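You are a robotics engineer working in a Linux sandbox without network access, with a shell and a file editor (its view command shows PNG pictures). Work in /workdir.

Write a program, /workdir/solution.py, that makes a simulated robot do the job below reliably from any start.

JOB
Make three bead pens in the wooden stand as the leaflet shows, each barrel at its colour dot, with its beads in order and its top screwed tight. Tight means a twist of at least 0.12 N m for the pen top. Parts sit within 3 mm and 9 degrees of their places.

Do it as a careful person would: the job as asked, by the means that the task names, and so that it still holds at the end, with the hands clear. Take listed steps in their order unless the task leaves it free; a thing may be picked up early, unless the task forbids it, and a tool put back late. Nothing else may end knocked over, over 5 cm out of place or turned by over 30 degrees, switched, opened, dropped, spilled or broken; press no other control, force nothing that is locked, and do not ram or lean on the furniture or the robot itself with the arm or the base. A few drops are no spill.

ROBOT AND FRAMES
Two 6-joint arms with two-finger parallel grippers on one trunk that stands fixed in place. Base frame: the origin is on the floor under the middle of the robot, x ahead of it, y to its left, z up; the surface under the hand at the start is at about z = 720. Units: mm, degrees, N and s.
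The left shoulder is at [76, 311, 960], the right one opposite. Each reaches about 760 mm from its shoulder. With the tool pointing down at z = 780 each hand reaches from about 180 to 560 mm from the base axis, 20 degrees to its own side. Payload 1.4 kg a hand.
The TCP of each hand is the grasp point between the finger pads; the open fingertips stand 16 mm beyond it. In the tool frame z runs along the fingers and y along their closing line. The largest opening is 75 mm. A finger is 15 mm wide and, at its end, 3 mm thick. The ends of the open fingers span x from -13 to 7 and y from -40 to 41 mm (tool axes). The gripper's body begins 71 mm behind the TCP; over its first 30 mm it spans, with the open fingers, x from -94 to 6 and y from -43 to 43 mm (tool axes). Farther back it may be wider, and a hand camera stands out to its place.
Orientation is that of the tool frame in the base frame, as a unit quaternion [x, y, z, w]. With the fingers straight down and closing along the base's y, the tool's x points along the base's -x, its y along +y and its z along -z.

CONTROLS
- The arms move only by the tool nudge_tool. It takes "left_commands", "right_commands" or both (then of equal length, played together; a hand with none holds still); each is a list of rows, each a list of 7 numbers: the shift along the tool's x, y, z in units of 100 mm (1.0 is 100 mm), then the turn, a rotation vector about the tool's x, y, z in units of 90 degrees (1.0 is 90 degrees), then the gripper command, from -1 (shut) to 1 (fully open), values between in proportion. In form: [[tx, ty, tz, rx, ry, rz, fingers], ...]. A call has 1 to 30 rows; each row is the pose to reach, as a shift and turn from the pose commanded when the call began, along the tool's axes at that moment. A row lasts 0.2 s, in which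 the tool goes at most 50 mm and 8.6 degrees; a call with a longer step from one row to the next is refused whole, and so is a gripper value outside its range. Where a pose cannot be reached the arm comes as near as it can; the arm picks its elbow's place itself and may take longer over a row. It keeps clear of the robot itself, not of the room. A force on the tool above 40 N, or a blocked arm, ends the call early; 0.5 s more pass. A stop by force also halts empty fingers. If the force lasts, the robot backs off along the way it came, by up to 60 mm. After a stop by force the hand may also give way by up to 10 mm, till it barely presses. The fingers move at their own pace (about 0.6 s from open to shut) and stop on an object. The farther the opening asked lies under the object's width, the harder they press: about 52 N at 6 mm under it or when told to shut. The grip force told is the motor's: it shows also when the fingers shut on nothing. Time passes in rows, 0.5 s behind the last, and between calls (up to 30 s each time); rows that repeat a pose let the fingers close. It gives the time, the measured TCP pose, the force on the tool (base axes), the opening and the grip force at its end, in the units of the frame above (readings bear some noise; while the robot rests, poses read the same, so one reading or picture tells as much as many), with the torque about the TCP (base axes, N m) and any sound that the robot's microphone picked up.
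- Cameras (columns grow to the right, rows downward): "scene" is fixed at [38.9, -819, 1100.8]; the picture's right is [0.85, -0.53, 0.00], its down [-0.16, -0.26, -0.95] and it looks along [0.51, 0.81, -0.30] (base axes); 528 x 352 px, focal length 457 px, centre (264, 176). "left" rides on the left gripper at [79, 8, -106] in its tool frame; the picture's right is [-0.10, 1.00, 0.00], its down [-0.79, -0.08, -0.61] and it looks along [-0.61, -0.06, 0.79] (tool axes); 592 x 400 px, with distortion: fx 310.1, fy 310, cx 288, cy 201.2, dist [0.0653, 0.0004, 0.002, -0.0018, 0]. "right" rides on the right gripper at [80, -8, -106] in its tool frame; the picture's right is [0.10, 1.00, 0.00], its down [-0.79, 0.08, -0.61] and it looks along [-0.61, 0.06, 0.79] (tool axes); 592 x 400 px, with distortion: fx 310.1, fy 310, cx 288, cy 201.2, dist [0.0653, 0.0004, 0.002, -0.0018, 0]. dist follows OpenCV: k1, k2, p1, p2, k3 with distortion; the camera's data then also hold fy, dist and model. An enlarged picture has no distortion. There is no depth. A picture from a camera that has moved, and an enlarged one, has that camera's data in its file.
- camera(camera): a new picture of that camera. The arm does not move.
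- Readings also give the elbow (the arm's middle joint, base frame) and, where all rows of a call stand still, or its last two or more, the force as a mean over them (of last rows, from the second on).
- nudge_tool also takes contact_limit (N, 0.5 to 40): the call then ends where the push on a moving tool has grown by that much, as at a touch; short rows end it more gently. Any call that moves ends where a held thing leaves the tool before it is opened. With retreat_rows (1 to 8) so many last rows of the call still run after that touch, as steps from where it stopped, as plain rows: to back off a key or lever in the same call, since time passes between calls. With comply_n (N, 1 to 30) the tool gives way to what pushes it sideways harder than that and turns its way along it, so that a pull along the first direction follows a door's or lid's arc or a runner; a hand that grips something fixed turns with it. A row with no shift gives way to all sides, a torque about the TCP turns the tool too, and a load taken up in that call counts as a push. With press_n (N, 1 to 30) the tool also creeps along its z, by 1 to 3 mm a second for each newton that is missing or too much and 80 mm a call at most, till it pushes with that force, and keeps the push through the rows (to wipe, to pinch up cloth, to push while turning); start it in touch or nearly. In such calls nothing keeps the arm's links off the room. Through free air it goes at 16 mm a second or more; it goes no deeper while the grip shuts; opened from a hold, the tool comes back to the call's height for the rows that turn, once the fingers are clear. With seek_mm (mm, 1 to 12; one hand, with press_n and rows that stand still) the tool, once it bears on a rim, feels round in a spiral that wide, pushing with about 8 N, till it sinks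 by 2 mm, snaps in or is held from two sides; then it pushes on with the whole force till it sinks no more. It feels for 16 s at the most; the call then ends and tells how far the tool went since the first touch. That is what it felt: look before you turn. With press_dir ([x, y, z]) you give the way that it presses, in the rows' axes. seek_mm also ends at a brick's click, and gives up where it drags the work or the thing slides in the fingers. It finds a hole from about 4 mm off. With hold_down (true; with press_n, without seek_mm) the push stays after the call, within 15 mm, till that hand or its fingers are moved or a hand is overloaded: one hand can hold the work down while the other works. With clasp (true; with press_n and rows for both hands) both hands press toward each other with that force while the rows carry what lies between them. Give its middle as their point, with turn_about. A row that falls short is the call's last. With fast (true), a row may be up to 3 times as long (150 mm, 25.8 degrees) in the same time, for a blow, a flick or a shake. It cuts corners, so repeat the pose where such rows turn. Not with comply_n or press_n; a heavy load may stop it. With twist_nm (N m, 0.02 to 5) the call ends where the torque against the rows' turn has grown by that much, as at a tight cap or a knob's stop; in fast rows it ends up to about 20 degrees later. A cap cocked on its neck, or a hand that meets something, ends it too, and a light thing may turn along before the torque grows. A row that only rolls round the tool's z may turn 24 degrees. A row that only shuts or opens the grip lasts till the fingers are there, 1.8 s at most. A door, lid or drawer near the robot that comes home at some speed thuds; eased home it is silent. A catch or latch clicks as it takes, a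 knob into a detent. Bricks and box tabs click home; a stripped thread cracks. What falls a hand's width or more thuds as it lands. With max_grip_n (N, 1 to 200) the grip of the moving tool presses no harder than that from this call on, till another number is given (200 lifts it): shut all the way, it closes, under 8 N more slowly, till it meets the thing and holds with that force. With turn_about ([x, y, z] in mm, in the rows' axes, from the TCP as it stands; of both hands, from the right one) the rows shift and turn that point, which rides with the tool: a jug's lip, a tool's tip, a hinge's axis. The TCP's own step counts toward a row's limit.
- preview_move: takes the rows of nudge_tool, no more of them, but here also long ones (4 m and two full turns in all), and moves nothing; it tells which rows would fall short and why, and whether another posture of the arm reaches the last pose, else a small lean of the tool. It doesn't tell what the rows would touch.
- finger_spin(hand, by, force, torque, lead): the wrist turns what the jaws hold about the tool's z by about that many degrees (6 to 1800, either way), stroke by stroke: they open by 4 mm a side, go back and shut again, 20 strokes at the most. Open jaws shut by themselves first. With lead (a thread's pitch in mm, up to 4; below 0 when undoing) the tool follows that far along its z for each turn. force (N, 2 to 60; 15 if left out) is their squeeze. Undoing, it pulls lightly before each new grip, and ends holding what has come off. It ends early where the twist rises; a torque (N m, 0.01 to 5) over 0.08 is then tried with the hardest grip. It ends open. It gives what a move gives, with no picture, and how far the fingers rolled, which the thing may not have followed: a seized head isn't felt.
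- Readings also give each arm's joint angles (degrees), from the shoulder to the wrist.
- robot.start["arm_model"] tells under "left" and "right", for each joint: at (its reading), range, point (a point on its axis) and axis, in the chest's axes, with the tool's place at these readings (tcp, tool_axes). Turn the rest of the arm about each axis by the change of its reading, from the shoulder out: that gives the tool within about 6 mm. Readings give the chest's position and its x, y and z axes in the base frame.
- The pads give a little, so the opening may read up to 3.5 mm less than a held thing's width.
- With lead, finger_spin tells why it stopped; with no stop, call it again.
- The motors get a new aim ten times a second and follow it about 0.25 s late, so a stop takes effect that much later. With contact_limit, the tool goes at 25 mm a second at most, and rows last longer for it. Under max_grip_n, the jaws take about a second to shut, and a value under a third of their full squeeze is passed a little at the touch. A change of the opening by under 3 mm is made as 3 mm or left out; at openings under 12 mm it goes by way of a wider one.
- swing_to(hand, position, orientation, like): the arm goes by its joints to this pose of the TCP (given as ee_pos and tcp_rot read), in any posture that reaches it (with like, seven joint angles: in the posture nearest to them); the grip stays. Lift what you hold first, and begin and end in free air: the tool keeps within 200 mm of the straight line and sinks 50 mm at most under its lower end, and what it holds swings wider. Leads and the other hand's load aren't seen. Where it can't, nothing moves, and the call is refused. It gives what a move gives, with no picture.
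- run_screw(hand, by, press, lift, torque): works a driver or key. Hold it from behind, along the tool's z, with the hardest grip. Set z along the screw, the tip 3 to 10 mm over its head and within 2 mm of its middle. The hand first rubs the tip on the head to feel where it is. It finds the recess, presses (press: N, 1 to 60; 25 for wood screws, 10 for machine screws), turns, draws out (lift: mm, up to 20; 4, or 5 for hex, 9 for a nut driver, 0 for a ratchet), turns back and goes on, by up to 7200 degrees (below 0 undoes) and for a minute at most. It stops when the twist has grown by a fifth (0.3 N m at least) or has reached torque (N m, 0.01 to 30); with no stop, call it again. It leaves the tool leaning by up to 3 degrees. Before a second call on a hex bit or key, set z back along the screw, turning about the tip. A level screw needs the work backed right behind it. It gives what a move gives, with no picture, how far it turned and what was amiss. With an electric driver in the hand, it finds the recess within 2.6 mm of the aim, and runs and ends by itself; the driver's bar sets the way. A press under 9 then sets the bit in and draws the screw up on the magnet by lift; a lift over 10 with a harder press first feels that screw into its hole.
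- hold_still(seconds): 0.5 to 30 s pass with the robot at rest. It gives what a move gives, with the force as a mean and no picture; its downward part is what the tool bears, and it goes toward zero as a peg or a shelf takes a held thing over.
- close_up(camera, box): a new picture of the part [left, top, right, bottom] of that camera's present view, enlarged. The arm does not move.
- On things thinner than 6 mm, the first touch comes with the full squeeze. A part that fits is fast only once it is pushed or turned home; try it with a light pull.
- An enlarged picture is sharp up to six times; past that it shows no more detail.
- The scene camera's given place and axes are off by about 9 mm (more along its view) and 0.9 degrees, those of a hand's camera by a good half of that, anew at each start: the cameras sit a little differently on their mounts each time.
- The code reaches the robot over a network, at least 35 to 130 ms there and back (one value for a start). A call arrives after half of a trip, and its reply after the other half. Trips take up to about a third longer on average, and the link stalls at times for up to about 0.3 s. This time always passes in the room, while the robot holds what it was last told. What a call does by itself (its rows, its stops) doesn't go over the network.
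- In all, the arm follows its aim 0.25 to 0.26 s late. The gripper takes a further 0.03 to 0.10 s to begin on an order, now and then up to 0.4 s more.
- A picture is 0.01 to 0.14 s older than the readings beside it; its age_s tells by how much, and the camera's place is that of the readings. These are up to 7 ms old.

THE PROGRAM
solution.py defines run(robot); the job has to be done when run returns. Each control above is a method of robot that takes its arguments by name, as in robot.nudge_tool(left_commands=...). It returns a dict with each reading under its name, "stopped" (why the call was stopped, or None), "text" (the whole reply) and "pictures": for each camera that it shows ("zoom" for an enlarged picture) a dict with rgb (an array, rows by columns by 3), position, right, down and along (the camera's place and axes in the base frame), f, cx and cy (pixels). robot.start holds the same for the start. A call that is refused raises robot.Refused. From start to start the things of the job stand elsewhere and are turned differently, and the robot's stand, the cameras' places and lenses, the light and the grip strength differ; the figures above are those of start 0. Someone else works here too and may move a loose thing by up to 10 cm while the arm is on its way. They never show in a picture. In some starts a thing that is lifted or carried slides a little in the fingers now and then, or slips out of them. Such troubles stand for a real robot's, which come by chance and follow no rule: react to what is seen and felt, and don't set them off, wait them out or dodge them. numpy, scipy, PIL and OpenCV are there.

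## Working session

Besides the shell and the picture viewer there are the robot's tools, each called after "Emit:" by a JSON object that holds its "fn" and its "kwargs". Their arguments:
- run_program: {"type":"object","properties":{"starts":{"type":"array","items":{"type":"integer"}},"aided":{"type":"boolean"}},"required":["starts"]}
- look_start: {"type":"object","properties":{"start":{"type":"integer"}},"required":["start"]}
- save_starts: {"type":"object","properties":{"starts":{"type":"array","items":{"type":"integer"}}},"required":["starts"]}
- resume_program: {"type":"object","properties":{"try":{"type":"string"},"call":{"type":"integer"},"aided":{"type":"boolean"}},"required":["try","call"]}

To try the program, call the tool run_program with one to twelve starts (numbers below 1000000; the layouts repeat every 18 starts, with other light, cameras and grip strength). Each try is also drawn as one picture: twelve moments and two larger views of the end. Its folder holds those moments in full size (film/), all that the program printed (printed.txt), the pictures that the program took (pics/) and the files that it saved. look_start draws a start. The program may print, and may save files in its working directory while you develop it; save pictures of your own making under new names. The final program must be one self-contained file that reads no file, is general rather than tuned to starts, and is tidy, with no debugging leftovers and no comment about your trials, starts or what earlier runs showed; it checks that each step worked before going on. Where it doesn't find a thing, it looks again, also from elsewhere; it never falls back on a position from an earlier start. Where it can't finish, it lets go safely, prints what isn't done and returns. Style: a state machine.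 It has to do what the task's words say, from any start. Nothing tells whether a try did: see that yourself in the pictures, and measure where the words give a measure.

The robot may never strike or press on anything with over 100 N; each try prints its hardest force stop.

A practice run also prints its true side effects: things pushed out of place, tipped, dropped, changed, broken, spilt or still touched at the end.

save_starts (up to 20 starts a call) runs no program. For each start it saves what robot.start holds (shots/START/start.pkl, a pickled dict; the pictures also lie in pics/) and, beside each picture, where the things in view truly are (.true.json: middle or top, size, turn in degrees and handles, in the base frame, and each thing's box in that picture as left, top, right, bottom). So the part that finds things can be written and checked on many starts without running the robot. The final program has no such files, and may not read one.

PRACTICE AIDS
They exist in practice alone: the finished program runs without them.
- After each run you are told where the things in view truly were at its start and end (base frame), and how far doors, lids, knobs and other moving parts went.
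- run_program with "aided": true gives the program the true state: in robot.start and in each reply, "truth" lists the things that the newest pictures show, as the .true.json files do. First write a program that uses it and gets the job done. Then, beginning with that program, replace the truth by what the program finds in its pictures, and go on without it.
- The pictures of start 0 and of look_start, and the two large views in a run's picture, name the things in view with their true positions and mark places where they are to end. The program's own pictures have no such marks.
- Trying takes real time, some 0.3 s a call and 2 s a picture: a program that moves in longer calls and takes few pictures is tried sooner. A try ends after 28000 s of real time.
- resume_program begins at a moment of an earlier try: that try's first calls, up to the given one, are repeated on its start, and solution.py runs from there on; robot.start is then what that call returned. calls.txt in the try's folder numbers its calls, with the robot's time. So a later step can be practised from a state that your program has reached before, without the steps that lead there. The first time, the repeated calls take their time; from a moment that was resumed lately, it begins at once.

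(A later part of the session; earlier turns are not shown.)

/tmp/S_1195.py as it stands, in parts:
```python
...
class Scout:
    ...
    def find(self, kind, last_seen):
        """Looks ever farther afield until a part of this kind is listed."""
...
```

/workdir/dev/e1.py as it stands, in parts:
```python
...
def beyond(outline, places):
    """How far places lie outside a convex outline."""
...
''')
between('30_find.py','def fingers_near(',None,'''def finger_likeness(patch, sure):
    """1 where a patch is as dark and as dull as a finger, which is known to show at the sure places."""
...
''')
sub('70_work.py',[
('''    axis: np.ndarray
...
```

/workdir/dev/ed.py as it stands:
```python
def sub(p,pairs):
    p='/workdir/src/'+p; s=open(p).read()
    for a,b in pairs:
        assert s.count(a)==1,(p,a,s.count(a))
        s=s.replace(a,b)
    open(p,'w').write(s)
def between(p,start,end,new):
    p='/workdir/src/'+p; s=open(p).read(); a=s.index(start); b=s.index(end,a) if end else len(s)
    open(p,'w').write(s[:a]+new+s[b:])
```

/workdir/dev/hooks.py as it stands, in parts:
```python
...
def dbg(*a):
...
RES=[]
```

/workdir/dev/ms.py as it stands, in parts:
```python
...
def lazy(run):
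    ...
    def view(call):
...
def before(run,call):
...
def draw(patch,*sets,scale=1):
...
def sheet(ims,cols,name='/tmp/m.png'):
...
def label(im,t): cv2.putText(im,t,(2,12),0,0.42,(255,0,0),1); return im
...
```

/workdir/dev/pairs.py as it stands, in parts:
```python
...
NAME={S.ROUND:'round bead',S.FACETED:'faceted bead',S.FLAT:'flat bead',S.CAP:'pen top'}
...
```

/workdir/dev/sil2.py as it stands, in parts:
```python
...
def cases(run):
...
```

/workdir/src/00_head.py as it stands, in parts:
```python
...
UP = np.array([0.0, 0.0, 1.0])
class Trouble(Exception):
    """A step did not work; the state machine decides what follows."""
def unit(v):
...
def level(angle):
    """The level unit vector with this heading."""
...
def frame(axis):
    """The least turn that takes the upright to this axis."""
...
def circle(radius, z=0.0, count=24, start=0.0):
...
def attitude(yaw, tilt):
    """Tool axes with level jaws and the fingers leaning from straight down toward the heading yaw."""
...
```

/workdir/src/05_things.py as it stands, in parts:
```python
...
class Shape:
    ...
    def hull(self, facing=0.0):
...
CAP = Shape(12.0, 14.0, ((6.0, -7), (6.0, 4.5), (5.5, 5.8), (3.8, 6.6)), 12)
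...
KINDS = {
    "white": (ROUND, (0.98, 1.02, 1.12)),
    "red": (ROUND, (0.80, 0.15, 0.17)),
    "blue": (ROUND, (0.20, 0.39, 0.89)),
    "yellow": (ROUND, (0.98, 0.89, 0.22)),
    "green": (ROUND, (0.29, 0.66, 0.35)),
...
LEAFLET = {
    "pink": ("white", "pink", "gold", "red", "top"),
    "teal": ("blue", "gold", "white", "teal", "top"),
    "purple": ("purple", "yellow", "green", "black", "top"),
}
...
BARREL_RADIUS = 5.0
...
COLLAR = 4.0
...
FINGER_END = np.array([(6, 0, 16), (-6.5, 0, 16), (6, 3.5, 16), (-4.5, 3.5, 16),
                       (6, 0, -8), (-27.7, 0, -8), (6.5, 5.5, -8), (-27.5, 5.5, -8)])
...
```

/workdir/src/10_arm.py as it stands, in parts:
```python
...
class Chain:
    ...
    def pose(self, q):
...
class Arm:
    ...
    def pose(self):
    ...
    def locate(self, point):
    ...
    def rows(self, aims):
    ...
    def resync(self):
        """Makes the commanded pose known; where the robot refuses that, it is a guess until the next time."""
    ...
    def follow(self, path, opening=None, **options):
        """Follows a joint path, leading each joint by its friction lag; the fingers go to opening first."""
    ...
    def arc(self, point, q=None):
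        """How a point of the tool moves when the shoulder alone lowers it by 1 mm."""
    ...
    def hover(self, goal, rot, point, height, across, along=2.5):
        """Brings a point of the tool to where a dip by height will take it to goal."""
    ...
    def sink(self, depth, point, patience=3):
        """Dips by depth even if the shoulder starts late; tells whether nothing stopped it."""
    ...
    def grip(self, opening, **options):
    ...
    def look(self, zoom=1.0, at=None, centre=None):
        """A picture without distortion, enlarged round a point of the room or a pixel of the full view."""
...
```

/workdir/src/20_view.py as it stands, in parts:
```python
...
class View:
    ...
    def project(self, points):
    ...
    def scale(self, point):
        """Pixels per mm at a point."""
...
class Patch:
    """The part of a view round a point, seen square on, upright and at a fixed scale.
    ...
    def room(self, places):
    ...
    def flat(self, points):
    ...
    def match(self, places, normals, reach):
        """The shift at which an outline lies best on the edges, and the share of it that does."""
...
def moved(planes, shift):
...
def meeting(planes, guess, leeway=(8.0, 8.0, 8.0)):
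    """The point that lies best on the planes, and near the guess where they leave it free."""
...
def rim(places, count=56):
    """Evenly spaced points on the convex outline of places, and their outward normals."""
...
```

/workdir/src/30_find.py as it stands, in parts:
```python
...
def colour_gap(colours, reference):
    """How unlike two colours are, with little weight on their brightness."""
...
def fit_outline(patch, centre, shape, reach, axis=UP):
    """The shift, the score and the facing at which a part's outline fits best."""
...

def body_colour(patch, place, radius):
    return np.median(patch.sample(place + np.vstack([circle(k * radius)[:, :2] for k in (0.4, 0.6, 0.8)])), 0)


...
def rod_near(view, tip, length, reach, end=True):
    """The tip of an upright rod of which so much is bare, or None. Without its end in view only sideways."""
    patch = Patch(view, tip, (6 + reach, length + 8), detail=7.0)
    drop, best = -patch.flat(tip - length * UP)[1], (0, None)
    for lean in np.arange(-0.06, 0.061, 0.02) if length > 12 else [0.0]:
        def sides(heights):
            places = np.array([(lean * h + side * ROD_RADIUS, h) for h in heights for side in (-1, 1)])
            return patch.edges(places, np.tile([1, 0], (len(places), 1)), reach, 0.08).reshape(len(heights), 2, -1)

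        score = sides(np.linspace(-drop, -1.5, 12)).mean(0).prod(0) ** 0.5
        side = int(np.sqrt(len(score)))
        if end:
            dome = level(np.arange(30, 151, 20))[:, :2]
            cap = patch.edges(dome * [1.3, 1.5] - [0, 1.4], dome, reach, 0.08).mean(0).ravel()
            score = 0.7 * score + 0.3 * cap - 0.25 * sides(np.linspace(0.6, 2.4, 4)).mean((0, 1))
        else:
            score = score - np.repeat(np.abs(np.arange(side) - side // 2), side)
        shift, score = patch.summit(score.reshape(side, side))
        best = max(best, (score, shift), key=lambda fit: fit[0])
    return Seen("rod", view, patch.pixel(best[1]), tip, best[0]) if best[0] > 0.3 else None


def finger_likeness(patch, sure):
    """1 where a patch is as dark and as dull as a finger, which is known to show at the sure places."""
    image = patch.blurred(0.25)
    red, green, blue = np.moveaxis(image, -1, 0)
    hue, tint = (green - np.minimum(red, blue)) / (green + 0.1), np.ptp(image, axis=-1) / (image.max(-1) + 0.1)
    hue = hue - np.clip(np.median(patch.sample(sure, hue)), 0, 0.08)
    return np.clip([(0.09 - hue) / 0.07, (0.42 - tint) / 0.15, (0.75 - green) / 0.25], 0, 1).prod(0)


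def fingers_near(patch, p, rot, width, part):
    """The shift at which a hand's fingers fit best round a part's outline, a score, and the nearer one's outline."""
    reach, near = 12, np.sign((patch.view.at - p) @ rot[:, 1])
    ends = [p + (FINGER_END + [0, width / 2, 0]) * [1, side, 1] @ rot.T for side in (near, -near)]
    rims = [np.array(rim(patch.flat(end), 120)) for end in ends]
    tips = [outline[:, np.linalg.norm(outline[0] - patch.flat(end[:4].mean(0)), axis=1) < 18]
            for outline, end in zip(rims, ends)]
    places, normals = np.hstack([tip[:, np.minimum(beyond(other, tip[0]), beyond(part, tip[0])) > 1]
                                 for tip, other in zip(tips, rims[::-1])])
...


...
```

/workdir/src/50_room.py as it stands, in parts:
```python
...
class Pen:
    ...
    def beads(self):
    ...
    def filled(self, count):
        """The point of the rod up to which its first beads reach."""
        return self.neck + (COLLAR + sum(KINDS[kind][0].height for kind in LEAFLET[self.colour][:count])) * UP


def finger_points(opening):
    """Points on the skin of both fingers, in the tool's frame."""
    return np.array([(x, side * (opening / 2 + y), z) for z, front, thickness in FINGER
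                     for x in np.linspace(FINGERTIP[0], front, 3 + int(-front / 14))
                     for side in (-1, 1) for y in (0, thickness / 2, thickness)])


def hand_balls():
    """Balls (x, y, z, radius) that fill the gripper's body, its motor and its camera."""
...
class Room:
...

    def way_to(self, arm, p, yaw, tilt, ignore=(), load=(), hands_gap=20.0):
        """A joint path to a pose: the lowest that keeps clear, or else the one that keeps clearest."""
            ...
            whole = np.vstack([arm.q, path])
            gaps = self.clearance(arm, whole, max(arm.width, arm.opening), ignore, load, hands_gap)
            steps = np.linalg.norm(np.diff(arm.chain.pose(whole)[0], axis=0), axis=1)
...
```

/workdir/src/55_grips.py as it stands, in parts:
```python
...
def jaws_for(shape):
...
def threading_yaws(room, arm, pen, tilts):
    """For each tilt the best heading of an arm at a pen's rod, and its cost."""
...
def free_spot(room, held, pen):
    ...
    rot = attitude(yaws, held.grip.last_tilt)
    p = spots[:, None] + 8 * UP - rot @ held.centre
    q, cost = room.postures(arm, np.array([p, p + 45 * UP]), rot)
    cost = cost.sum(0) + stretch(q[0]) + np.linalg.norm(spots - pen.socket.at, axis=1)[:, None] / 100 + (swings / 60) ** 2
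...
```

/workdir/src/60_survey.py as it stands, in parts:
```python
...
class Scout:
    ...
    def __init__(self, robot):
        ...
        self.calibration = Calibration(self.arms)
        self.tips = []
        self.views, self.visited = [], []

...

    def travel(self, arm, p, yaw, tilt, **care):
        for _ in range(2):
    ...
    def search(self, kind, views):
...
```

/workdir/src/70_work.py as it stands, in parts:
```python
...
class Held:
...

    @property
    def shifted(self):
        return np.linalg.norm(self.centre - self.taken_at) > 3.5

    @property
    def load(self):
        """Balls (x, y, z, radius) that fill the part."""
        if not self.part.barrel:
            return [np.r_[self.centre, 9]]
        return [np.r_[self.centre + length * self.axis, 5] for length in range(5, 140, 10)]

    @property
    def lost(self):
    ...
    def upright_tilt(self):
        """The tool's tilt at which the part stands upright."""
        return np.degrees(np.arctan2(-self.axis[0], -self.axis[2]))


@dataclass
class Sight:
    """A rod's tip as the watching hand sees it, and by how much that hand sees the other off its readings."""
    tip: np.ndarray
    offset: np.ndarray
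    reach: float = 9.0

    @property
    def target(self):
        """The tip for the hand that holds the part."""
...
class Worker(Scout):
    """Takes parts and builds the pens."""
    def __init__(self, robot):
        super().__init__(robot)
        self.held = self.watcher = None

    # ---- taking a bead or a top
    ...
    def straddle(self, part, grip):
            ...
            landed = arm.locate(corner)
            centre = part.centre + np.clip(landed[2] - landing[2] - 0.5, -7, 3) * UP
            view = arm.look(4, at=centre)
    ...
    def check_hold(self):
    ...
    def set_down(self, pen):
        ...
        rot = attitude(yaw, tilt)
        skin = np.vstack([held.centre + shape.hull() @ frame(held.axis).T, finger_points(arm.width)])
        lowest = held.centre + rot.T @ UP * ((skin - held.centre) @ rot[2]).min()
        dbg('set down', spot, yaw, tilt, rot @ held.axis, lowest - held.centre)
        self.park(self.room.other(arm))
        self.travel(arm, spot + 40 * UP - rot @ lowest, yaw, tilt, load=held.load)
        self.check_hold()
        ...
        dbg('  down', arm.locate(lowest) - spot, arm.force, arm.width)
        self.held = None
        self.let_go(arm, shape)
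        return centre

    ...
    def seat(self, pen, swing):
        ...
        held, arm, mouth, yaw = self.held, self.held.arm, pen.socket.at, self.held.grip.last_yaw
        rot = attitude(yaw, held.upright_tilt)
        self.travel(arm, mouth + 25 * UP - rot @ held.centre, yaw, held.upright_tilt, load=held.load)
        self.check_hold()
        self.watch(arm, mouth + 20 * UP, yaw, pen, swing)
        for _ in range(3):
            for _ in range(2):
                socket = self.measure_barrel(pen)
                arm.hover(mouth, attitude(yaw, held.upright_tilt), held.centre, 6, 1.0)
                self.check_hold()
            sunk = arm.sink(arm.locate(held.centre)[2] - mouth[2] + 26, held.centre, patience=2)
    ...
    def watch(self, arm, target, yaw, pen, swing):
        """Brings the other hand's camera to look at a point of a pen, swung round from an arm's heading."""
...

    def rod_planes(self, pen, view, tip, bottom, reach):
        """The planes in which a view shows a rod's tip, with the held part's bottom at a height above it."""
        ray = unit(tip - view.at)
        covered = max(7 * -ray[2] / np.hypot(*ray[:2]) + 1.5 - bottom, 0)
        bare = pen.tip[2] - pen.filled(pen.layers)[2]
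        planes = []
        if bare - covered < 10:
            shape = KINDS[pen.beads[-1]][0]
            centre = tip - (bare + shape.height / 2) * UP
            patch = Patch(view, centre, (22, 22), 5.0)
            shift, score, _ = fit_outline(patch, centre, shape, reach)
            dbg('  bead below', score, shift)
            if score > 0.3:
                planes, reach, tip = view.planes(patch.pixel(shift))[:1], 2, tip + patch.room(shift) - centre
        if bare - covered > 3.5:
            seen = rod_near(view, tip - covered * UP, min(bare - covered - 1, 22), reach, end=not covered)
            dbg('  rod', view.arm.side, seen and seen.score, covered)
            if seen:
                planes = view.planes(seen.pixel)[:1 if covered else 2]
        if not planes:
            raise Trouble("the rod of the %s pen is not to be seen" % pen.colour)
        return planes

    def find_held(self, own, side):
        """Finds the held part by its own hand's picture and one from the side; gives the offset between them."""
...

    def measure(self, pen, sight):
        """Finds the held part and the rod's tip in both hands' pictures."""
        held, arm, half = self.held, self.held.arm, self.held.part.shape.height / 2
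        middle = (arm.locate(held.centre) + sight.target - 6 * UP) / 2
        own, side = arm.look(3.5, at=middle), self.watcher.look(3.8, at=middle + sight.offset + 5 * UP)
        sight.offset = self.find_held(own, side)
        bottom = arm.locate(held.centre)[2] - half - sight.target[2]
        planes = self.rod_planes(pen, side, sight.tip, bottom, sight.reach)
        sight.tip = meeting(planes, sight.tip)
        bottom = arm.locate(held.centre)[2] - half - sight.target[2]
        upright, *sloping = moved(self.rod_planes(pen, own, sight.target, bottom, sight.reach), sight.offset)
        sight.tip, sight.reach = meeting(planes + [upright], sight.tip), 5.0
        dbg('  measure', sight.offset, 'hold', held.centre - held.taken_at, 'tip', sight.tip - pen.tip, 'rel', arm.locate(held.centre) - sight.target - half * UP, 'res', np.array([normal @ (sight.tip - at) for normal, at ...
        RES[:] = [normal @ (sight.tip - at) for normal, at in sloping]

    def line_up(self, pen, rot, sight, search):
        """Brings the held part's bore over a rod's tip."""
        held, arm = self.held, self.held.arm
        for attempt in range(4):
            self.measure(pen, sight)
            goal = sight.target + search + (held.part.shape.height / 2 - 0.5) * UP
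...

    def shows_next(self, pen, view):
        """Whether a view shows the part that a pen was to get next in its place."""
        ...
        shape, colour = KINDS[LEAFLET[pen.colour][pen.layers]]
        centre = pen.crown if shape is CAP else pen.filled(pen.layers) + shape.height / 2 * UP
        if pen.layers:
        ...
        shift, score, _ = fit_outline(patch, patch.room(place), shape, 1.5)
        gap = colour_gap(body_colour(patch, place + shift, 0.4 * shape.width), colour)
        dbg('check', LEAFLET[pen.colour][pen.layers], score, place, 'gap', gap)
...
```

View /tmp/m.png

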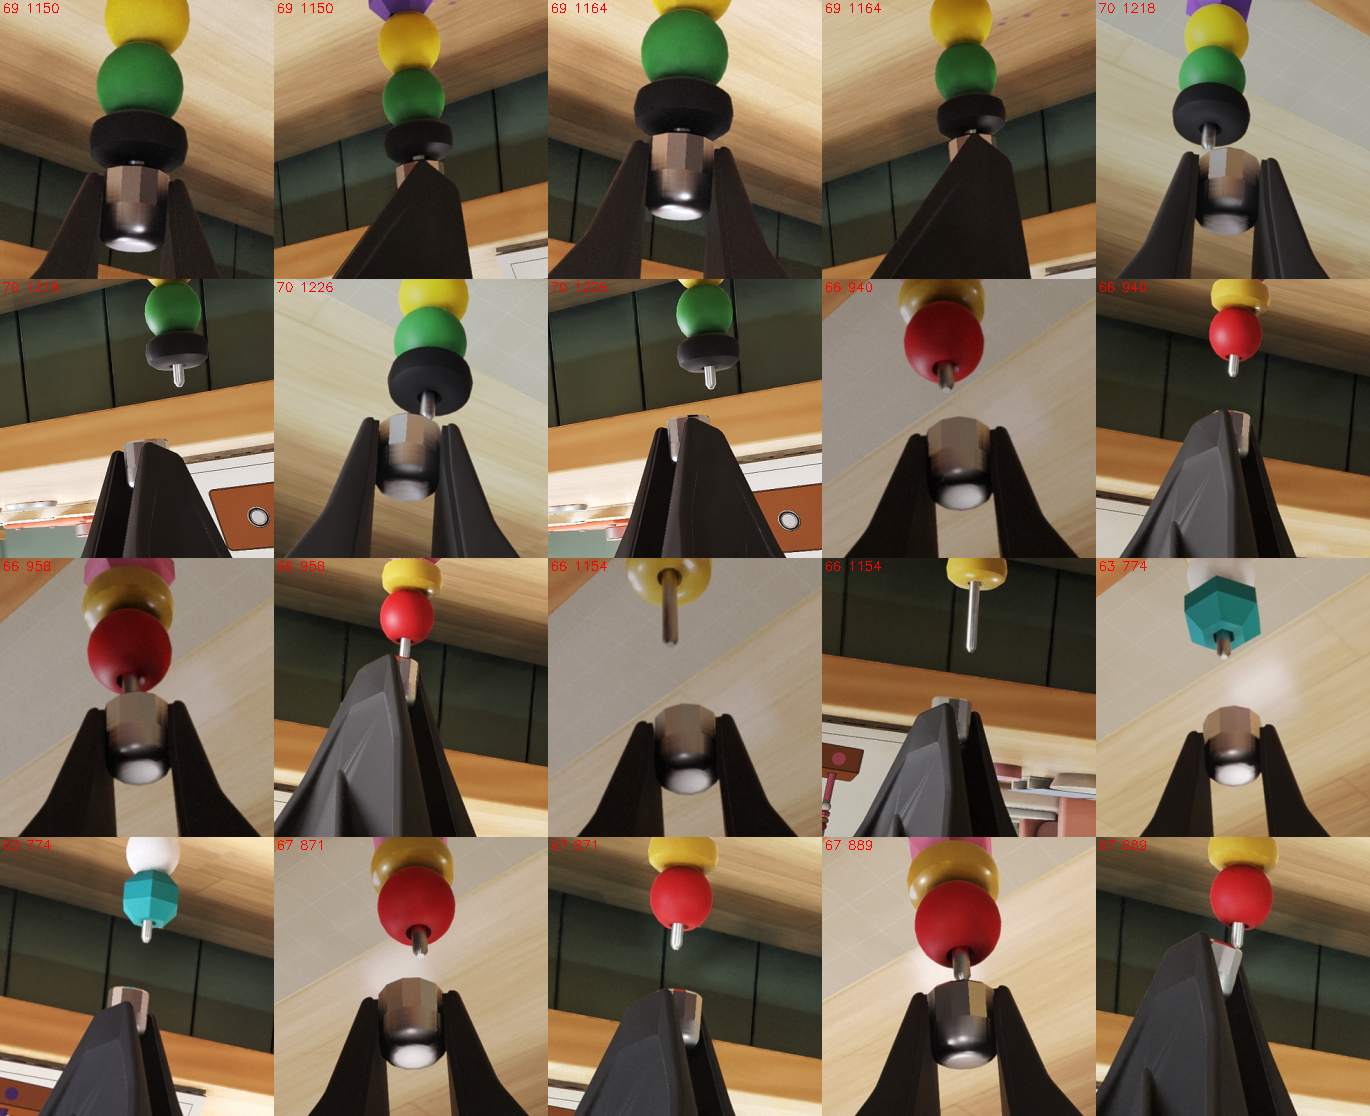

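```bash
cd /workdir/dev; cat > e2.py <<'E'
from ed import *
between('70_work.py','    def rod_planes(','    def find_held(','''    def rod_planes(self, pen, view, tip, bottom, reach):
        """The planes in which a view shows a rod's tip, with the held part's bottom at a height above it."""
        ray = unit(tip - view.at)
        covered = max(7 * -ray[2] / np.hypot(*ray[:2]) + 1.5 - bottom, 0)
        bare = pen.tip[2] - pen.filled(pen.layers)[2]
        planes = []
        if bare - covered < 10:
            shape = KINDS[pen.beads[-1]][0]
            centre = tip - (bare + shape.height / 2) * UP
            patch = Patch(view, centre, (24, 24), 5.0)
            shift, score, _ = fit_outline(patch, centre, shape, reach)
            dbg('  bead below', score, shift)
            if score > 0.42:
                tip, reach = tip + patch.room(shift) - centre, 2
                planes = view.planes(view.project(tip))
        if bare - covered > 3.5:
            seen = rod_near(view, tip - covered * UP, min(bare - covered - 1, 22), reach, end=not covered)
            dbg('  rod', view.arm.side, seen and seen.score, covered, seen and planes and np.array([n @ (view.at + view.ray(seen.pixel) * np.linalg.norm(tip - view.at) - a) for n, a in planes]))
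            if seen:
                planes[:1 if covered else 2] = view.planes(seen.pixel)[:1 if covered else 2]
        return planes

''')
between('70_work.py','    def measure(self','    def line_up(','''    def measure(self, pen, sight):
        """Finds the held part and the rod's tip in both hands' pictures."""
        held, arm, half = self.held, self.held.arm, self.held.part.shape.height / 2
        middle = (arm.locate(held.centre) + sight.target - 6 * UP) / 2
        own, side = arm.look(3.2, at=middle), self.watcher.look(3.8, at=middle + sight.offset + 3 * UP)
        sight.offset = self.find_held(own, side)
        bottom, reach = (arm.locate(held.centre)[2] - half - sight.target[2], 5) if sight.known else (np.inf, 11)
        across = self.rod_planes(pen, side, sight.tip, bottom, reach)
        if across:
            sight.tip = meeting(across, sight.tip)
        along = moved(self.rod_planes(pen, own, sight.target, bottom, reach), sight.offset)
        if along:
            sight.tip = meeting(across + along[:1], sight.tip)
        dbg('  measure', sight.offset, 'hold', held.centre - held.taken_at, 'tip', sight.tip - pen.tip, 'rel', arm.locate(held.centre) - sight.target - half * UP, 'res', np.array([normal @ (sight.tip - at) for normal, at in along[1:]]))
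        RES[:] = [normal @ (sight.tip - at) for normal, at in along[1:]]
        if not sight.known and not (across and along and abs(along[1][0] @ (sight.tip - along[1][1])) < 3):
            raise Trouble("the rod of the %s pen is not to be seen" % pen.colour)
        sight.known = True

''')
sub('70_work.py',[("    reach: float = 9.0\n","    known: bool = False\n")])
E
python3 e2.py; python3 ev.py; python3 ev2.py 2.4 | cut -c1-260; python3 - <<'E'
import pickle,numpy as np,re
R=pickle.load(open('/tmp/EV.pkl','rb')); A={}
for r in R:
    if r['clean'] and r['i']==0 and r['kind']=='top':
        for k,l in enumerate([l for l in r['log'] if l.startswith('  rod')]):
            m=re.search(r'\[(.*)\]',l)
            if m and m[1].strip(): A.setdefault(k,[]).append([float(x) for x in m[1].split()])
for k,v in A.items(): print(k,np.percentile(v,[0,10,50,90,100],axis=0).T.round(1).tolist())
E
```

```text
683 532
Counter({'the rod of the purple pen is not to be seen': 4, 'the rod of the pink pen is not to be seen': 2, 'the rod of the teal pen is not to be seen': 1, 'the top part has turned in the fingers': 1}) Counter()
138
[[-1.2 -1.  -0.7  0.1  0.9  1.2  1.3]
 [-1.6 -1.1 -0.6 -0.   0.6  1.   1.1]
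 [-1.6 -1.4 -0.8 -0.   0.5  0.8  0.8]]
res [-10.9  -5.   -0.5   0.    0.7   3.2  11.2]
T 62 590 0 gold the rod of the teal  ['  held own 0.72 fingers 0.75 [-1.   1.8] arc 2.27 [-0.4  0.4', '  rod right 0.85 0 []', '  rod left 0.65 0 []', '  measure [-0.2  1.1  1.7] hold [ 0.4  0.3 -0.4] tip [ 7.2 -']
T 66 976 2 top the top part has tur []
T 67 687 0 gold the rod of the pink  ['  held own 0.70 fingers 0.77 [ 1.  -0.3] arc 2.59 [-0.2  0.6', '  rod right 0.81 0 []', '  rod left 0.61 0 []', '  measure [ 0.4 -1.  -0.2] hold [ 0.4  0.2 -0.5] tip [ 5.4 -']
T 67 694 1 gold the rod of the pink  ['  held own 0.71 fingers 0.78 [ 1.6 -1. ] arc 2.71 [-0.2  0.6', '  rod right 0.83 0 []', '  rod left 0.65 0 []', '  measure [ 0.5 -1.6 -0.8] hold [ 0.4  0.  -0.5] tip [ 4.7 -']
T 69 1150 0 top the rod of the purpl ['  held own 0.67 fingers 0.89 [2.5 1.9] arc 2.34 [0.6 0.1] de', '  bead below 0.39 [-0.6 -7.2]', '  rod left 0.52 0 []', '  bead below 0.38 [ 7. 11.]', '  rod right 0.54 0 []', '  measure [-1.1 -2.3  1.9] hold [ 0.3 -0.  -
T 69 1164 1 top the rod of the purpl ['  held own 0.69 fingers 0.84 [1.8 2.5] arc 2.00 [0.7 0.3] de', '  bead below 0.33 [1.2 5.1]', '  rod left 0.41 0 []', '  bead below 0.34 [11.   8.9]', '  rod right 0.57 0 []', '  measure [-0.5 -1.9  2.5] hold [ 0.4  0.  -
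T 70 1218 0 top the rod of the purpl ['  held own 0.65 fingers 0.91 [0.2 2.9] arc 2.66 [-0.7 -1. ] ', '  bead below 0.47 [-10.9   0.9]', '  rod left 0.85 0 [ 0.2 -0.6]', '  bead below 0.27 [11.  -4.3]', '  rod right 0.42 0 []', '  measure [ 0.1 -0.4  2.5] hold
T 70 1226 1 top the rod of the purpl ['  held own 0.62 fingers 0.90 [-0.6  1.6] arc 2.55 [-0.9 -1.4', '  bead below 0.47 [-0.8 -0. ]', '  rod left 0.88 0 [ 0.4 -0.9]', '  bead below 0.21 [-1.4 -2.8]', '  rod right 0.41 0 []', '  measure [0.3 0.2 1. ] hold [-1.
0 [[-0.9, -0.5, -0.0, 0.3, 0.6], [-0.6, -0.4, -0.0, 0.2, 0.4]]
1 [[-0.5, -0.4, 0.0, 0.3, 1.6], [-1.8, -0.2, 0.2, 0.6, 0.7]]
```

```bash
cd /workdir/dev; python3 - <<'E'
import pickle,numpy as np
np.set_printoptions(precision=1,suppress=True,linewidth=200)
R=pickle.load(open('/tmp/EV.pkl','rb'))
for r in R:
    if r['clean'] and r['res'] and abs(r['res'][0])>1.5: print(r['run'],r['n'],r['i'],r['kind'],r['layers'],np.array(r['res']),r.get('rel'),r['err'],[l[2:18] for l in r['log'] if 'rod' in l],r['log'][-1][r['log'][-1].find('tip'):][:22])
E
cat > v1.py <<'E'
from pairs import *
ims=[]
for a in sys.argv[1:]:
    run,ns=a.split(':'); run='%s_start%s'%tuple(run.split('_')); L,V,view,cs=cases(run)
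    for n in map(int,ns.split(',')):
        side=view(n); own=view(max(m for m in V if m<n and V[m][1]['side']!=side.arm.side))
        for v in (own,side): ims.append(label(cv2.resize(v.rgb[::-1,::-1][:,130:-130],None,fx=0.7,fy=0.7,interpolation=cv2.INTER_AREA),'%s %d'%(run[-2:],n)))
sheet(ims,6)
E
python3 v1.py 038_62:590 038_67:687,694
```

```text
54 875 3 top 4 [-4.9] [-0.8  3.8 11.4] None ['rod right 0.42 0', 'rod left 0.57 0.'] tip [ 6.6 -5.5 -0. ] r
54 880 4 top 4 [-4.7] [-1.1  3.7 11.4] None ['rod right 0.39 0', 'rod left 0.57 0.'] tip [ 3.9 -5.   0.3] r
54 889 5 top 4 [-4.5] [-1.5  4.1 11.3] None ['rod right 0.42 0', 'rod left 0.61 0.'] tip [ 1.  -4.1  1.1] r
54 895 6 top 4 [-4.8] [-4.4  4.  12.5] None ['rod right 0.39 0', 'rod left None 0 '] tip [-1.5 -0.8  1.8] r
59 1046 2 teal 3 [4.] [ 2.9 -0.7  2.2] [-2.2  4.1 -3.8] ['rod right 0.79 8', 'rod left 0.87 11'] tip [-1.  -8.1 -4.3] r
62 590 0 gold 1 [4.6] None None ['rod right 0.85 0', 'rod left 0.65 0 '] tip [ 7.2 -4.2 -2. ] r
62 599 1 gold 1 [2.6] [ 0.2 -0.4 10. ] [-3.   0.9  1. ] ['rod right 0.84 0', 'rod left 0.65 0 '] tip [ 7.  -4.2 -3.4] r
63 888 4 top 4 [-5.] [1.8 3.1 7.5] [ 4.9 -0.7  4.5] ['rod left 0.33 0 ', 'rod right 0.60 0'] tip [-2.5  0.7  4.9] r
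63 898 5 top 4 [2.] [ 8.   0.5 16.7] [ 5.1 -7.5 14.7] ['rod left 0.30 0 ', 'rod right 0.40 0'] tip [-5.8  5.2  4.7] r
63 908 6 top 4 [3.1] [ 8.8  1.4 14.6] [ 6.3 -7.5 12.6] ['rod left None 0 ', 'rod right 0.41 0'] tip [-6.8  5.9  4.7] r
63 915 7 top 4 [-5.] [10.1  3.1 23.1] [ 7.  -7.3 21.1] ['rod left None 0 ', 'rod right 0.42 0'] tip [-5.9  5.2  4.7] r
65 754 7 gold 1 [1.5] [  1.1  -0.7 -22.2] [-2.3  0.9 -1.2] ['rod right 0.59 2', 'rod left 0.49 35'] tip [ 1.6 -7.1 -6.5] r
66 940 0 top 4 [2.] [ 3.4  2.  17. ] None ['rod right 0.86 0', 'rod left 0.49 0 '] tip [-1.  -3.4 -4.3] r
67 687 0 gold 2 [3.7] None None ['rod right 0.81 0', 'rod left 0.61 0 '] tip [ 5.4 -1.2 -0. ] r
67 694 1 gold 2 [3.4] None None ['rod right 0.83 0', 'rod left 0.65 0 '] tip [ 4.7 -2.  -0.9] r
67 703 2 gold 2 [2.9] [ 1.3 -1.9  8.1] [-2.3 -1.3  0.1] ['rod right 0.82 0', 'rod left 0.64 0 '] tip [ 5.5 -2.5 -2.2] r
69 1141 15 top 4 [-1.8] [4.7 4.  2.4] None [] tip [16.6 13.8  3.6] r
69 1150 0 top 4 [11.2] None None ['rod left 0.52 0 ', 'rod right 0.54 0'] tip [-1.3 10.3 -9.1] r
69 1164 1 top 4 [4.6] None None ['rod left 0.41 0 ', 'rod right 0.57 0'] tip [  2.   10.4 -22. 
69 1168 2 top 4 [-1.8] [-6.4 -5.5 41.5] None ['rod left 0.44 0 ', 'rod right 0.42 0'] tip [ 12.7  10.2 -31.3
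69 1173 3 top 4 [-5.4] [-7.7 -1.8 45. ] None ['rod left 0.43 0 ', 'rod right 0.40 0'] tip [ 17.5   8.1 -32.5
69 1181 4 top 4 [-5.5] [-5.8 -2.4 43.5] None ['rod left 0.49 0 ', 'rod right 0.50 0'] tip [ 21.4  11.4 -35.1
69 1184 5 top 4 [-5.2] [-7.9 -1.8 43.5] None ['rod left 0.40 0 ', 'rod right 0.48 0'] tip [ 22.9  10.3 -34.8
69 1202 6 top 4 [-5.4] [-3.5  3.  44.5] None ['rod left 0.34 0 ', 'rod right 0.46 0'] tip [ 27.9  12.6 -33.3
69 1211 7 top 4 [-2.1] [-7.9 -1.1 40.8] None ['rod left 0.40 0 ', 'rod right 0.62 0'] tip [ 27.7   9.8 -32.3
69 1247 9 top 4 [-2.8] [-12.    1.2  37.4] None ['rod left 0.45 0 ', 'rod right 0.52 0'] tip [ 23.    3.3 -39.4
70 1218 0 top 4 [-10.9] None None ['rod left 0.85 0 ', 'rod right 0.42 0'] tip [5.  9.4 0.3] rel 
70 1226 1 top 4 [-8.5] None None ['rod left 0.88 0 ', 'rod right 0.41 0'] tip [14.6  5.  -2.5] r
```

View /tmp/m.png

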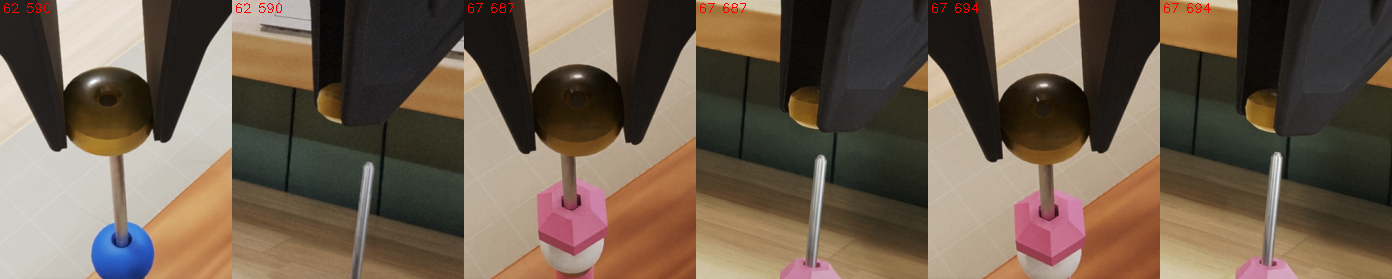

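```bash
cd /workdir/dev; cat > e3.py <<'E'
from ed import *
between('70_work.py','    def rod_planes(','        bare = pen.tip','''    def rod_planes(self, pen, view, tip, cover, reach):
        """The planes in which a view shows a rod's tip; the points of cover span what may hide it."""
        drops = np.arange(0, 40, 0.5)
        clear = beyond(rim(view.project(cover)), view.project(tip - drops[:, None] * UP)) / view.scale(tip)
        covered = drops[clear < 1.5].max(initial=0)
''')
between('70_work.py','    def measure(self','    def shows_next(','''    def measure(self, pen, sight):
        """Finds the held part and the rod's tip in both hands' pictures; gives the way from the tip to the bore."""
        held, arm = self.held, self.held.arm
        middle = (arm.locate(held.centre) + sight.target - 6 * UP) / 2
        own, side = arm.look(3.2, at=middle), self.watcher.look(3.8, at=middle + sight.offset + 3 * UP)
        sight.offset = self.find_held(own, side)
        p, rot = arm.pose()
        cover, reach = p + held.skin @ rot.T, 4 if sight.known else 11
        across = self.rod_planes(pen, side, sight.tip, cover + sight.offset + (not sight.known) * 10 * UP, reach)
        if across:
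            sight.tip = meeting(across, sight.tip)
        along = moved(self.rod_planes(pen, own, sight.target, cover, reach), sight.offset)
        if along:
            sight.tip = meeting(across + along[:1], sight.tip)
        dbg('  measure', sight.offset, 'hold', held.centre - held.taken_at, 'tip', sight.tip - pen.tip, 'rel', arm.locate(held.bore) - sight.target, 'res', np.array([normal @ (sight.tip - at) for normal, at in along[1:]]))
        RES[:] = [normal @ (sight.tip - at) for normal, at in along[1:]]
        agreed = all(abs(normal @ (sight.tip - at)) < 3 for normal, at in along)
        if not sight.known and not (across and along and agreed):
            raise Trouble("the rod of the %s pen is not to be seen" % pen.colour)
        sight.known = True
        return arm.locate(held.bore) - sight.target

    def line_up(self, pen, rot, sight):
        """Brings the held part's bore over a rod's tip."""
        held, arm = self.held, self.held.arm
        for attempt in range(6):
            out = self.measure(pen, sight)
            miss = np.linalg.norm(out + (out[2] + 0.5) * arm.arc(held.bore))
            if 1.0 < out[2] < 8 and miss < 0.5 + 0.2 * attempt:
                return
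            ok = arm.hover(sight.target - 0.5 * UP, rot, held.bore, 5.5, 0.45, 1.5)
            dbg('  hover', ok, 'was %.1f' % miss)
            self.check_hold()
        raise Trouble("the %s part does not come over the rod of the %s pen" % (held.part.kind, pen.colour))

    def thread(self, pen, swing):
        """Puts the held bead or top on a pen's rod, and lets go once the rod is seen to be in it."""
        held, arm, shape, tilt = self.held, self.held.arm, self.held.part.shape, self.held.upright_tilt
        depth, enough = (5.5, 1.5) if shape is CAP else (11.0, 6.0)
        yaw = threading_yaws(self.room, arm, pen, [tilt])[tilt][0]
        rot, sight = attitude(yaw, tilt), Sight(pen.tip, np.zeros(3))
        self.travel(arm, pen.tip + 30 * UP - rot @ held.bore, yaw, tilt)
        self.check_hold()
        arm.hover(pen.tip, rot, held.bore, 13, 3.0, 3.0)
        self.watch(arm, pen.tip, yaw, pen, swing)
        self.line_up(pen, rot, sight)
        ok = arm.sink(arm.locate(held.bore)[2] - sight.target[2] + depth, held.bore, patience=2)
        dbg(' sunk', ok, arm.force)
        self.check_hold()
        out = self.measure(pen, sight)
        if np.hypot(*out[:2]) > 3.5 or out[2] > -enough:
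            raise Trouble("the %s part does not go on the %s pen" % (held.part.kind, pen.colour))
        arm.grip(jaws_for(shape) + 2)
        self.held = None
        arm.shift(30 * UP - 15 * level(yaw))

''')
sub('70_work.py',[
('''    @property
    def load(self):''','''    @property
    def bore(self):
        """Where the bore of a bead or top begins."""
        return self.centre - self.part.shape.height / 2 * self.axis

    @property
    def skin(self):
        """Points that span a bead or top and the ends of the fingers on it."""
        return np.vstack([self.centre + self.part.shape.hull() @ frame(self.axis).T, *finger_ends(self.width)])

    @property
    def load(self):'''),
('''        skin = np.vstack([held.centre + shape.hull() @ frame(held.axis).T, finger_points(arm.width)])
        lowest = held.centre + rot.T @ UP * ((skin - held.centre) @ rot[2]).min()
''','''        lowest = held.lowest(tilt)
'''),
('''        return np.degrees(np.arctan2(-self.axis[0], -self.axis[2]))
''','''        return np.degrees(np.arctan2(-self.axis[0], -self.axis[2]))

    def lowest(self, tilt):
        """The point under the part's middle that is level with whatever reaches lowest at a tilt."""
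        up = attitude(0, tilt)[2]
        return self.centre + up * ((self.skin - self.centre) @ up).min()
'''),
("self.travel(arm, spot + 40 * UP - rot @ lowest, yaw, tilt, load=held.load)","self.travel(arm, spot + 40 * UP - rot @ lowest, yaw, tilt)"),
("        self.held = self.watcher = None\n","        self.watcher = None\n"),
("""        self.travel(arm, mouth + 25 * UP - rot @ held.centre, yaw, held.upright_tilt, load=held.load)
        self.check_hold()""","""        self.travel(arm, mouth + 25 * UP - rot @ held.centre, yaw, held.upright_tilt)
        self.check_hold()"""),
("yaw, held.upright_tilt, load=held.load)","yaw, held.upright_tilt)"),
("landed[2] - landing[2] - 0.5, -7, 3)","landed[2] - landing[2] - 0.8, -7, 3)"),
])
sub('55_grips.py',[("    p = spots[:, None] + 8 * UP - rot @ held.centre\n","    p = spots[:, None] + UP - rot @ held.lowest(held.grip.last_tilt)\n")])
sub('60_survey.py',[("        self.tips = []\n","        self.held = None\n        self.tips = []\n"),
('''        for _ in range(2):
            if not arm.in_step:
                arm.resync()
            if arm.follow(self.room.way_to(arm, p, yaw, tilt, **care)):''','''        load = self.held.load if self.held and self.held.arm is arm else ()
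        for _ in range(2):
            if not arm.in_step:
                arm.resync()
            if arm.follow(self.room.way_to(arm, p, yaw, tilt, load, hands_gap)):'''),
("def travel(self, arm, p, yaw, tilt, **care):","def travel(self, arm, p, yaw, tilt, hands_gap=20.0):")])
sub('50_room.py',[("def way_to(self, arm, p, yaw, tilt, ignore=(), load=(), hands_gap=20.0):","def way_to(self, arm, p, yaw, tilt, load, hands_gap):"),
("max(arm.width, arm.opening), ignore, load, hands_gap)","max(arm.width, arm.opening), (), load, hands_gap)")])
sub('30_find.py',[("    ends = [p + (FINGER_END + [0, width / 2, 0]) * [1, side, 1] @ rot.T for side in (near, -near)]\n","    ends = p + finger_ends(width)[::near] @ rot.T\n"),
("12, np.sign((patch.view.at - p) @ rot[:, 1])","12, 1 if (patch.view.at - p) @ rot[:, 1] > 0 else -1"),
("tip, best[0]) if best[0] > 0.3 else None","tip, best[0]) if best[0] > 0.45 else None"),
("def finger_likeness(",'''def finger_ends(width):
    """The corners of both fingers' last stretch, in the tool's frame."""
    return (FINGER_END + [0, width / 2, 0]) * np.array([[[1, 1, 1]], [[1, -1, 1]]])


def finger_likeness(''')])
E
python3 e3.py; grep -n "finger_likeness" ../src/30_find.py
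```

```text
264:def finger_likeness(patch, sure):
282:    like = finger_likeness(patch, patch.flat(ends[0][4:].mean(0)) + circle(4)[:, :2])
```

```bash
cd /workdir/dev; python3 ev.py; python3 ev2.py 2.4 | cut -c1-200; python3 - <<'E'
import pickle,numpy as np,re
np.set_printoptions(precision=1,suppress=True,linewidth=200)
R=pickle.load(open('/tmp/EV.pkl','rb'))
H=lambda r:{'top':7,'gold':4,'black':4}.get(r['kind'],7)
seen=set(); rows=[]
key=None
for r in R:
    if r['i']==0: first=True
    if r['sunk'] and first and r['clean'] and 'rel' in r:
        first=False; rows.append((r['kind'],np.hypot(*r['rel'][:2]),r['rel'][2]-H(r),r))
B=np.array([x[1:3] for x in rows if x[0]!='top']); print('beads',len(B),np.percentile(B,[0,10,50,80,90,100],axis=0).T)
print('tops',[(x[3]['run'],x[3]['n'],round(x[1],1),round(x[2],1)) for x in rows if x[0]=='top'])
print('bad beads',[(x[3]['run'],x[3]['n'],x[0],round(x[1],1),round(x[2],1),x[3].get('truerel')) for x in rows if x[0]!='top' and (x[1]>2.5 or x[2]>-7)])
E
```

```text
683 532
Counter({'the rod of the purple pen is not to be seen': 13, 'the top part has turned in the fingers': 1}) Counter()
138
[[-1.1 -1.  -0.6  0.2  1.   1.3  1.4]
 [-1.5 -1.1 -0.7 -0.   0.6  1.   1.2]
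 [-1.6 -1.3 -0.7 -0.   0.5  0.7  0.8]]
res [-2.4 -0.6 -0.4  0.   0.6  2.3 11.2]
T 66 976 2 top the top part has tur []
T 69 1150 0 top the rod of the purpl ['  held own 0.67 fingers 0.89 [2.5 1.9] arc 2.34 [0.6 0.1] de', '  bead below 0.39 [-0.6 -7.2]', '  rod left 0.52 0.00 []', '  bead below 0.38 [ 7. 11.]', '  rod 
T 69 1164 1 top the rod of the purpl ['  held own 0.69 fingers 0.84 [1.8 2.5] arc 2.00 [0.7 0.3] de', '  bead below 0.33 [1.2 5.1]', '  rod left None 0.00 None', '  bead below 0.38 [8.1 2.1]', '  rod 
T 69 1168 2 top the rod of the purpl ['  held own 0.62 fingers 0.85 [1.8 1.6] arc 2.02 [1.  0.3] de', '  bead below 0.34 [-1.3  6.1]', '  rod left None 0.00 None', '  bead below 0.38 [9.  3.7]', '  ro
T 69 1173 3 top the rod of the purpl ['  held own 0.61 fingers 0.82 [1.4 1.9] arc 1.73 [1.5 0.6] de', '  bead below 0.32 [-3.3  9.5]', '  rod left None 0.00 None', '  bead below 0.39 [9.8 7.3]', '  ro
T 69 1181 4 top the rod of the purpl ['  held own 0.52 fingers 0.81 [1.3 2.4] arc 1.13 [1.7 1.3] de', '  bead below 0.33 [9.7 5.7]', '  rod left None 0.00 None', '  bead below 0.38 [10.   6.4]', '  ro
T 69 1184 5 top the rod of the purpl ['  held own 0.47 fingers 0.82 [1.5 1.6] arc 1.37 [1.8 1.1] de', '  bead below 0.36 [-9.   4.2]', '  rod left None 0.00 None', '  bead below 0.36 [6.4 7.2]', '  ro
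T 69 1202 6 top the rod of the purpl ['  held own 0.54 fingers 0.82 [1.1 1.5] arc 1.02 [1.8 1.4] de', '  bead below 0.33 [-3.2 -0.1]', '  rod left None 0.00 None', '  bead below 0.25 [2.  0.4]', '  ro
T 69 1211 7 top the rod of the purpl ['  held own 0.54 fingers 0.82 [ 0.4 -0.1] arc 1.42 [1.5 1.1] ', '  bead below 0.37 [ 2.6 10.7]', '  rod left None 0.00 None', '  bead below 0.39 [-3.6  7.7]', '  
T 69 1227 8 top the rod of the purpl ['  held own 0.57 fingers 0.83 [ 0.6 -0.2] arc 1.63 [1.8 0.8] ', '  bead below 0.37 [ 5.4 10. ]', '  rod left None 0.00 None', '  bead below 0.39 [-5.4  7.6]', '  
T 70 1218 0 top the rod of the purpl ['  held own 0.65 fingers 0.91 [0.2 2.9] arc 2.66 [-0.7 -1. ] ', '  bead below 0.47 [-10.9   0.9]', '  rod left 0.85 0.00 [ 0.2 -0.6]', '  bead below 0.27 [11.  -4
T 70 1226 1 top the rod of the purpl ['  held own 0.62 fingers 0.90 [-0.6  1.6] arc 2.55 [-0.9 -1.4', '  bead below 0.47 [-0.8 -0. ]', '  rod left 0.88 0.00 [ 0.4 -0.9]', '  bead below 0.22 [-1.4 -3.6
T 70 1236 2 top the rod of the purpl ['  held own 0.67 fingers 0.89 [-1.1  0.6] arc 2.46 [-0.4 -1.4', '  bead below 0.49 [1.5 7.4]', '  rod left None 0.00 None', '  bead below 0.42 [11.  -2.9]', '  ro
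T 70 1241 3 top the rod of the purpl ['  held own 0.72 fingers 0.90 [-0.7  0.6] arc 2.69 [-0.4 -0.6', '  bead below 0.49 [-2.2 -7.9]', '  bead below 0.27 [10.6  8.9]', '  rod right None 0.00 None', ' 
beads 110 [[  0.1   0.2   0.5   0.8   1.    6.4]
 [-39.4 -13.9 -11.2 -10.   -9.4  -8.5]]
tops [('54', 872, np.float64(1.2), np.float64(-4.1)), ('54', 942, np.float64(0.2), np.float64(-4.0)), ('54', 984, np.float64(0.1), np.float64(-3.5)), ('62', 1031, np.float64(0.7), np.float64(-4.0)), ('62', 1077, np.float64(0.3), np.float64(-3.9)), ('62', 1120, np.float64(0.4), np.float64(-3.9)), ('63', 745, np.float64(0.4), np.float64(-4.3)), ('63', 784, np.float64(0.2), np.float64(-3.9)), ('63', 885, np.float64(0.4), np.float64(-3.7)), ('67', 923, np.float64(12.4), np.float64(-23.2)), ('69', 794, np.float64(14.1), np.float64(-3.7)), ('69', 850, np.float64(7.8), np.float64(-0.8)), ('69', 902, np.float64(0.4), np.float64(-4.0)), ('69', 1018, np.float64(3.0), np.float64(-0.0)), ('69', 1247, np.float64(0.3), np.float64(-3.5)), ('70', 982, np.float64(0.5), np.float64(-3.6)), ('70', 1021, np.float64(0.1), np.float64(-2.6))]
bad beads [('57', 501, 'pink', np.float64(3.9), np.float64(-24.6), array([  1.,  -2., -16.])), ('65', 288, 'white', np.float64(4.0), np.float64(-24.8), array([  1.,  -1., -18.])), ('67', 365, 'purple', np.float64(6.4), np.float64(-24.7), array([  2.,   1., -17.]))]
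```

```bash
cd /workdir/dev; cat > e4.py <<'E'
from ed import *
sub('50_room.py',[('''    @property
    def beads(self):
        return LEAFLET[self.colour][:min(self.layers, 4)]

''',''),
('''        return self.neck + (COLLAR + sum(KINDS[kind][0].height for kind in LEAFLET[self.colour][:count])) * UP
''','''        return self.neck + (COLLAR + sum(KINDS[kind][0].height for kind in LEAFLET[self.colour][:count])) * UP

    def middle(self, layer):
        return self.crown if layer == 4 else (self.filled(layer) + self.filled(layer + 1)) / 2

    def hulls(self, layer):
        """Points that span the part of a layer, and points that span what is under it."""
        barrel = self.neck + np.vstack([circle(BARREL_RADIUS, z) for z in (COLLAR, -14)])
        return [self.middle(k) + KINDS[LEAFLET[self.colour][k]][0].hull() if k >= 0 else barrel
                for k in (layer, layer - 1)]
''')])
sub('30_find.py',[("def body_colour(",'''def fit_pair(patch, hulls, reach):
    """The shift and the score at which the common outline of two things fits best."""
    rims = [np.array(rim(patch.flat(hull))) for hull in hulls]
    bare = [own[:, beyond(other, own[0]) > 0] for own, other in zip(rims, rims[::-1])]
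    return patch.match(*np.hstack(bare), reach)


def body_colour(''')])
sub('70_work.py',[('''            shape = KINDS[pen.beads[-1]][0]
            centre = tip - (bare + shape.height / 2) * UP
            patch = Patch(view, centre, (24, 24), 5.0)
            shift, score, _ = fit_outline(patch, centre, shape, reach)
''','''            centre = pen.filled(pen.layers - 1) + tip - pen.tip
            patch = Patch(view, centre, (24, 30), 5.0)
            shift, score = fit_pair(patch, [hull + tip - pen.tip for hull in pen.hulls(pen.layers - 1)], reach)
'''),
("if np.hypot(*out[:2]) > 3.5 or","if np.hypot(*out[:2]) > 3.0 or")])
between('70_work.py',"        centre = pen.crown if shape is CAP else","        gap = colour_gap(body","""        patch = Patch(view, pen.middle(pen.layers), (24, 36), 5.0)
        place, _ = fit_pair(patch, pen.hulls(pen.layers), 11)
        shift, score, _ = fit_outline(patch, patch.room(place), shape, 1.5)
""")
E
python3 e4.py; cat > ck.py <<'E'
from pairs import *
LOG=[]; S.dbg=lambda *a:LOG.append(a)
R=[]
for run in sorted(glob.glob('/workdir/runs/%s'%sys.argv[1])):
    run=os.path.basename(run); L,V,view=lazy(run); C={e['n']:e for e in L['calls']}; job=None
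    for l in open('/workdir/runs/%s/dbg.txt'%run):
        n=int(l.split()[0]); m=re.search(r'STATE check (\w+) (\w+)',l)
        if m: pen=[p for p in before(run,n).room.pens if p.colour==m[1]][0]; kind=m[2]; k=0
        if re.match(r' *\d+ check ',l):
            v=view(n); T=C[n].get('truth') or []; shape=S.KINDS[kind][0]; mid=pen.middle(pen.layers)
            there=any(t['name']==NAME[shape] and np.linalg.norm((np.array(t['centre'])-mid)*[0.3,0.3,1])<4.5 for t in T)
            LOG.clear(); ok=S.Worker.shows_next(None,pen,v); _,_,score,place,_,gap=LOG[-1]
            P=S.Patch(v,mid,(22,30),3.0)
            R.append((run[-2:],n,kind,k,there,ok,score,gap,label(draw(P,(S.rim(P.flat(mid+shape.hull()))[0]+place,(0,255,0))),'%s %d %d %.2f %.2f'%(run[-2:],n,there,score,gap)))); k+=1
for kind in S.KINDS:
    print(kind,*[np.percentile([r[6] for r in R if r[2]==kind and r[4]==t] or [0],[0,10,50,100]).round(2).tolist() for t in (True,False)],'gap',np.percentile([r[7] for r in R if r[2]==kind and r[4]] or [0],[50,90,100]).round(2).tolist())
bad=[r for r in R if r[4]!=r[5]]; print(len(R),len(bad)); sheet([r[-1] for r in bad[:30]],10)
E
python3 ck.py '038_*'
```

```text
white [0.59, 0.64, 0.74, 0.8] [0.07, 0.13, 0.19, 0.76] gap [0.03, 0.09, 0.09]
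red [0.7, 0.71, 0.74, 0.79] [0.73, 0.74, 0.76, 0.78] gap [0.04, 0.09, 0.12]
blue [0.77, 0.78, 0.79, 0.84] [0.81, 0.81, 0.81, 0.82] gap [0.09, 0.12, 0.19]
yellow [0.79, 0.79, 0.8, 0.81] [0.77, 0.77, 0.79, 0.83] gap [0.06, 0.14, 0.17]
green [0.73, 0.74, 0.78, 0.81] [0.76, 0.76, 0.78, 0.81] gap [0.08, 0.15, 0.17]
pink [0.64, 0.71, 0.76, 0.79] [0.74, 0.74, 0.76, 0.78] gap [0.08, 0.11, 0.11]
teal [0.73, 0.73, 0.77, 0.8] [0.76, 0.76, 0.76, 0.77] gap [0.09, 0.11, 0.12]
purple [0.66, 0.76, 0.8, 0.81] [0.15, 0.15, 0.23, 0.81] gap [0.06, 0.11, 0.16]
gold [0.61, 0.66, 0.69, 0.75] [0.65, 0.65, 0.67, 0.74] gap [0.13, 0.17, 0.19]
black [0.43, 0.48, 0.6, 0.76] [0.51, 0.54, 0.62, 0.73] gap [0.06, 0.09, 0.1]
top [0.67, 0.7, 0.78, 0.8] [0.14, 0.22, 0.67, 0.85] gap [0.18, 0.22, 0.23]
150 40
```

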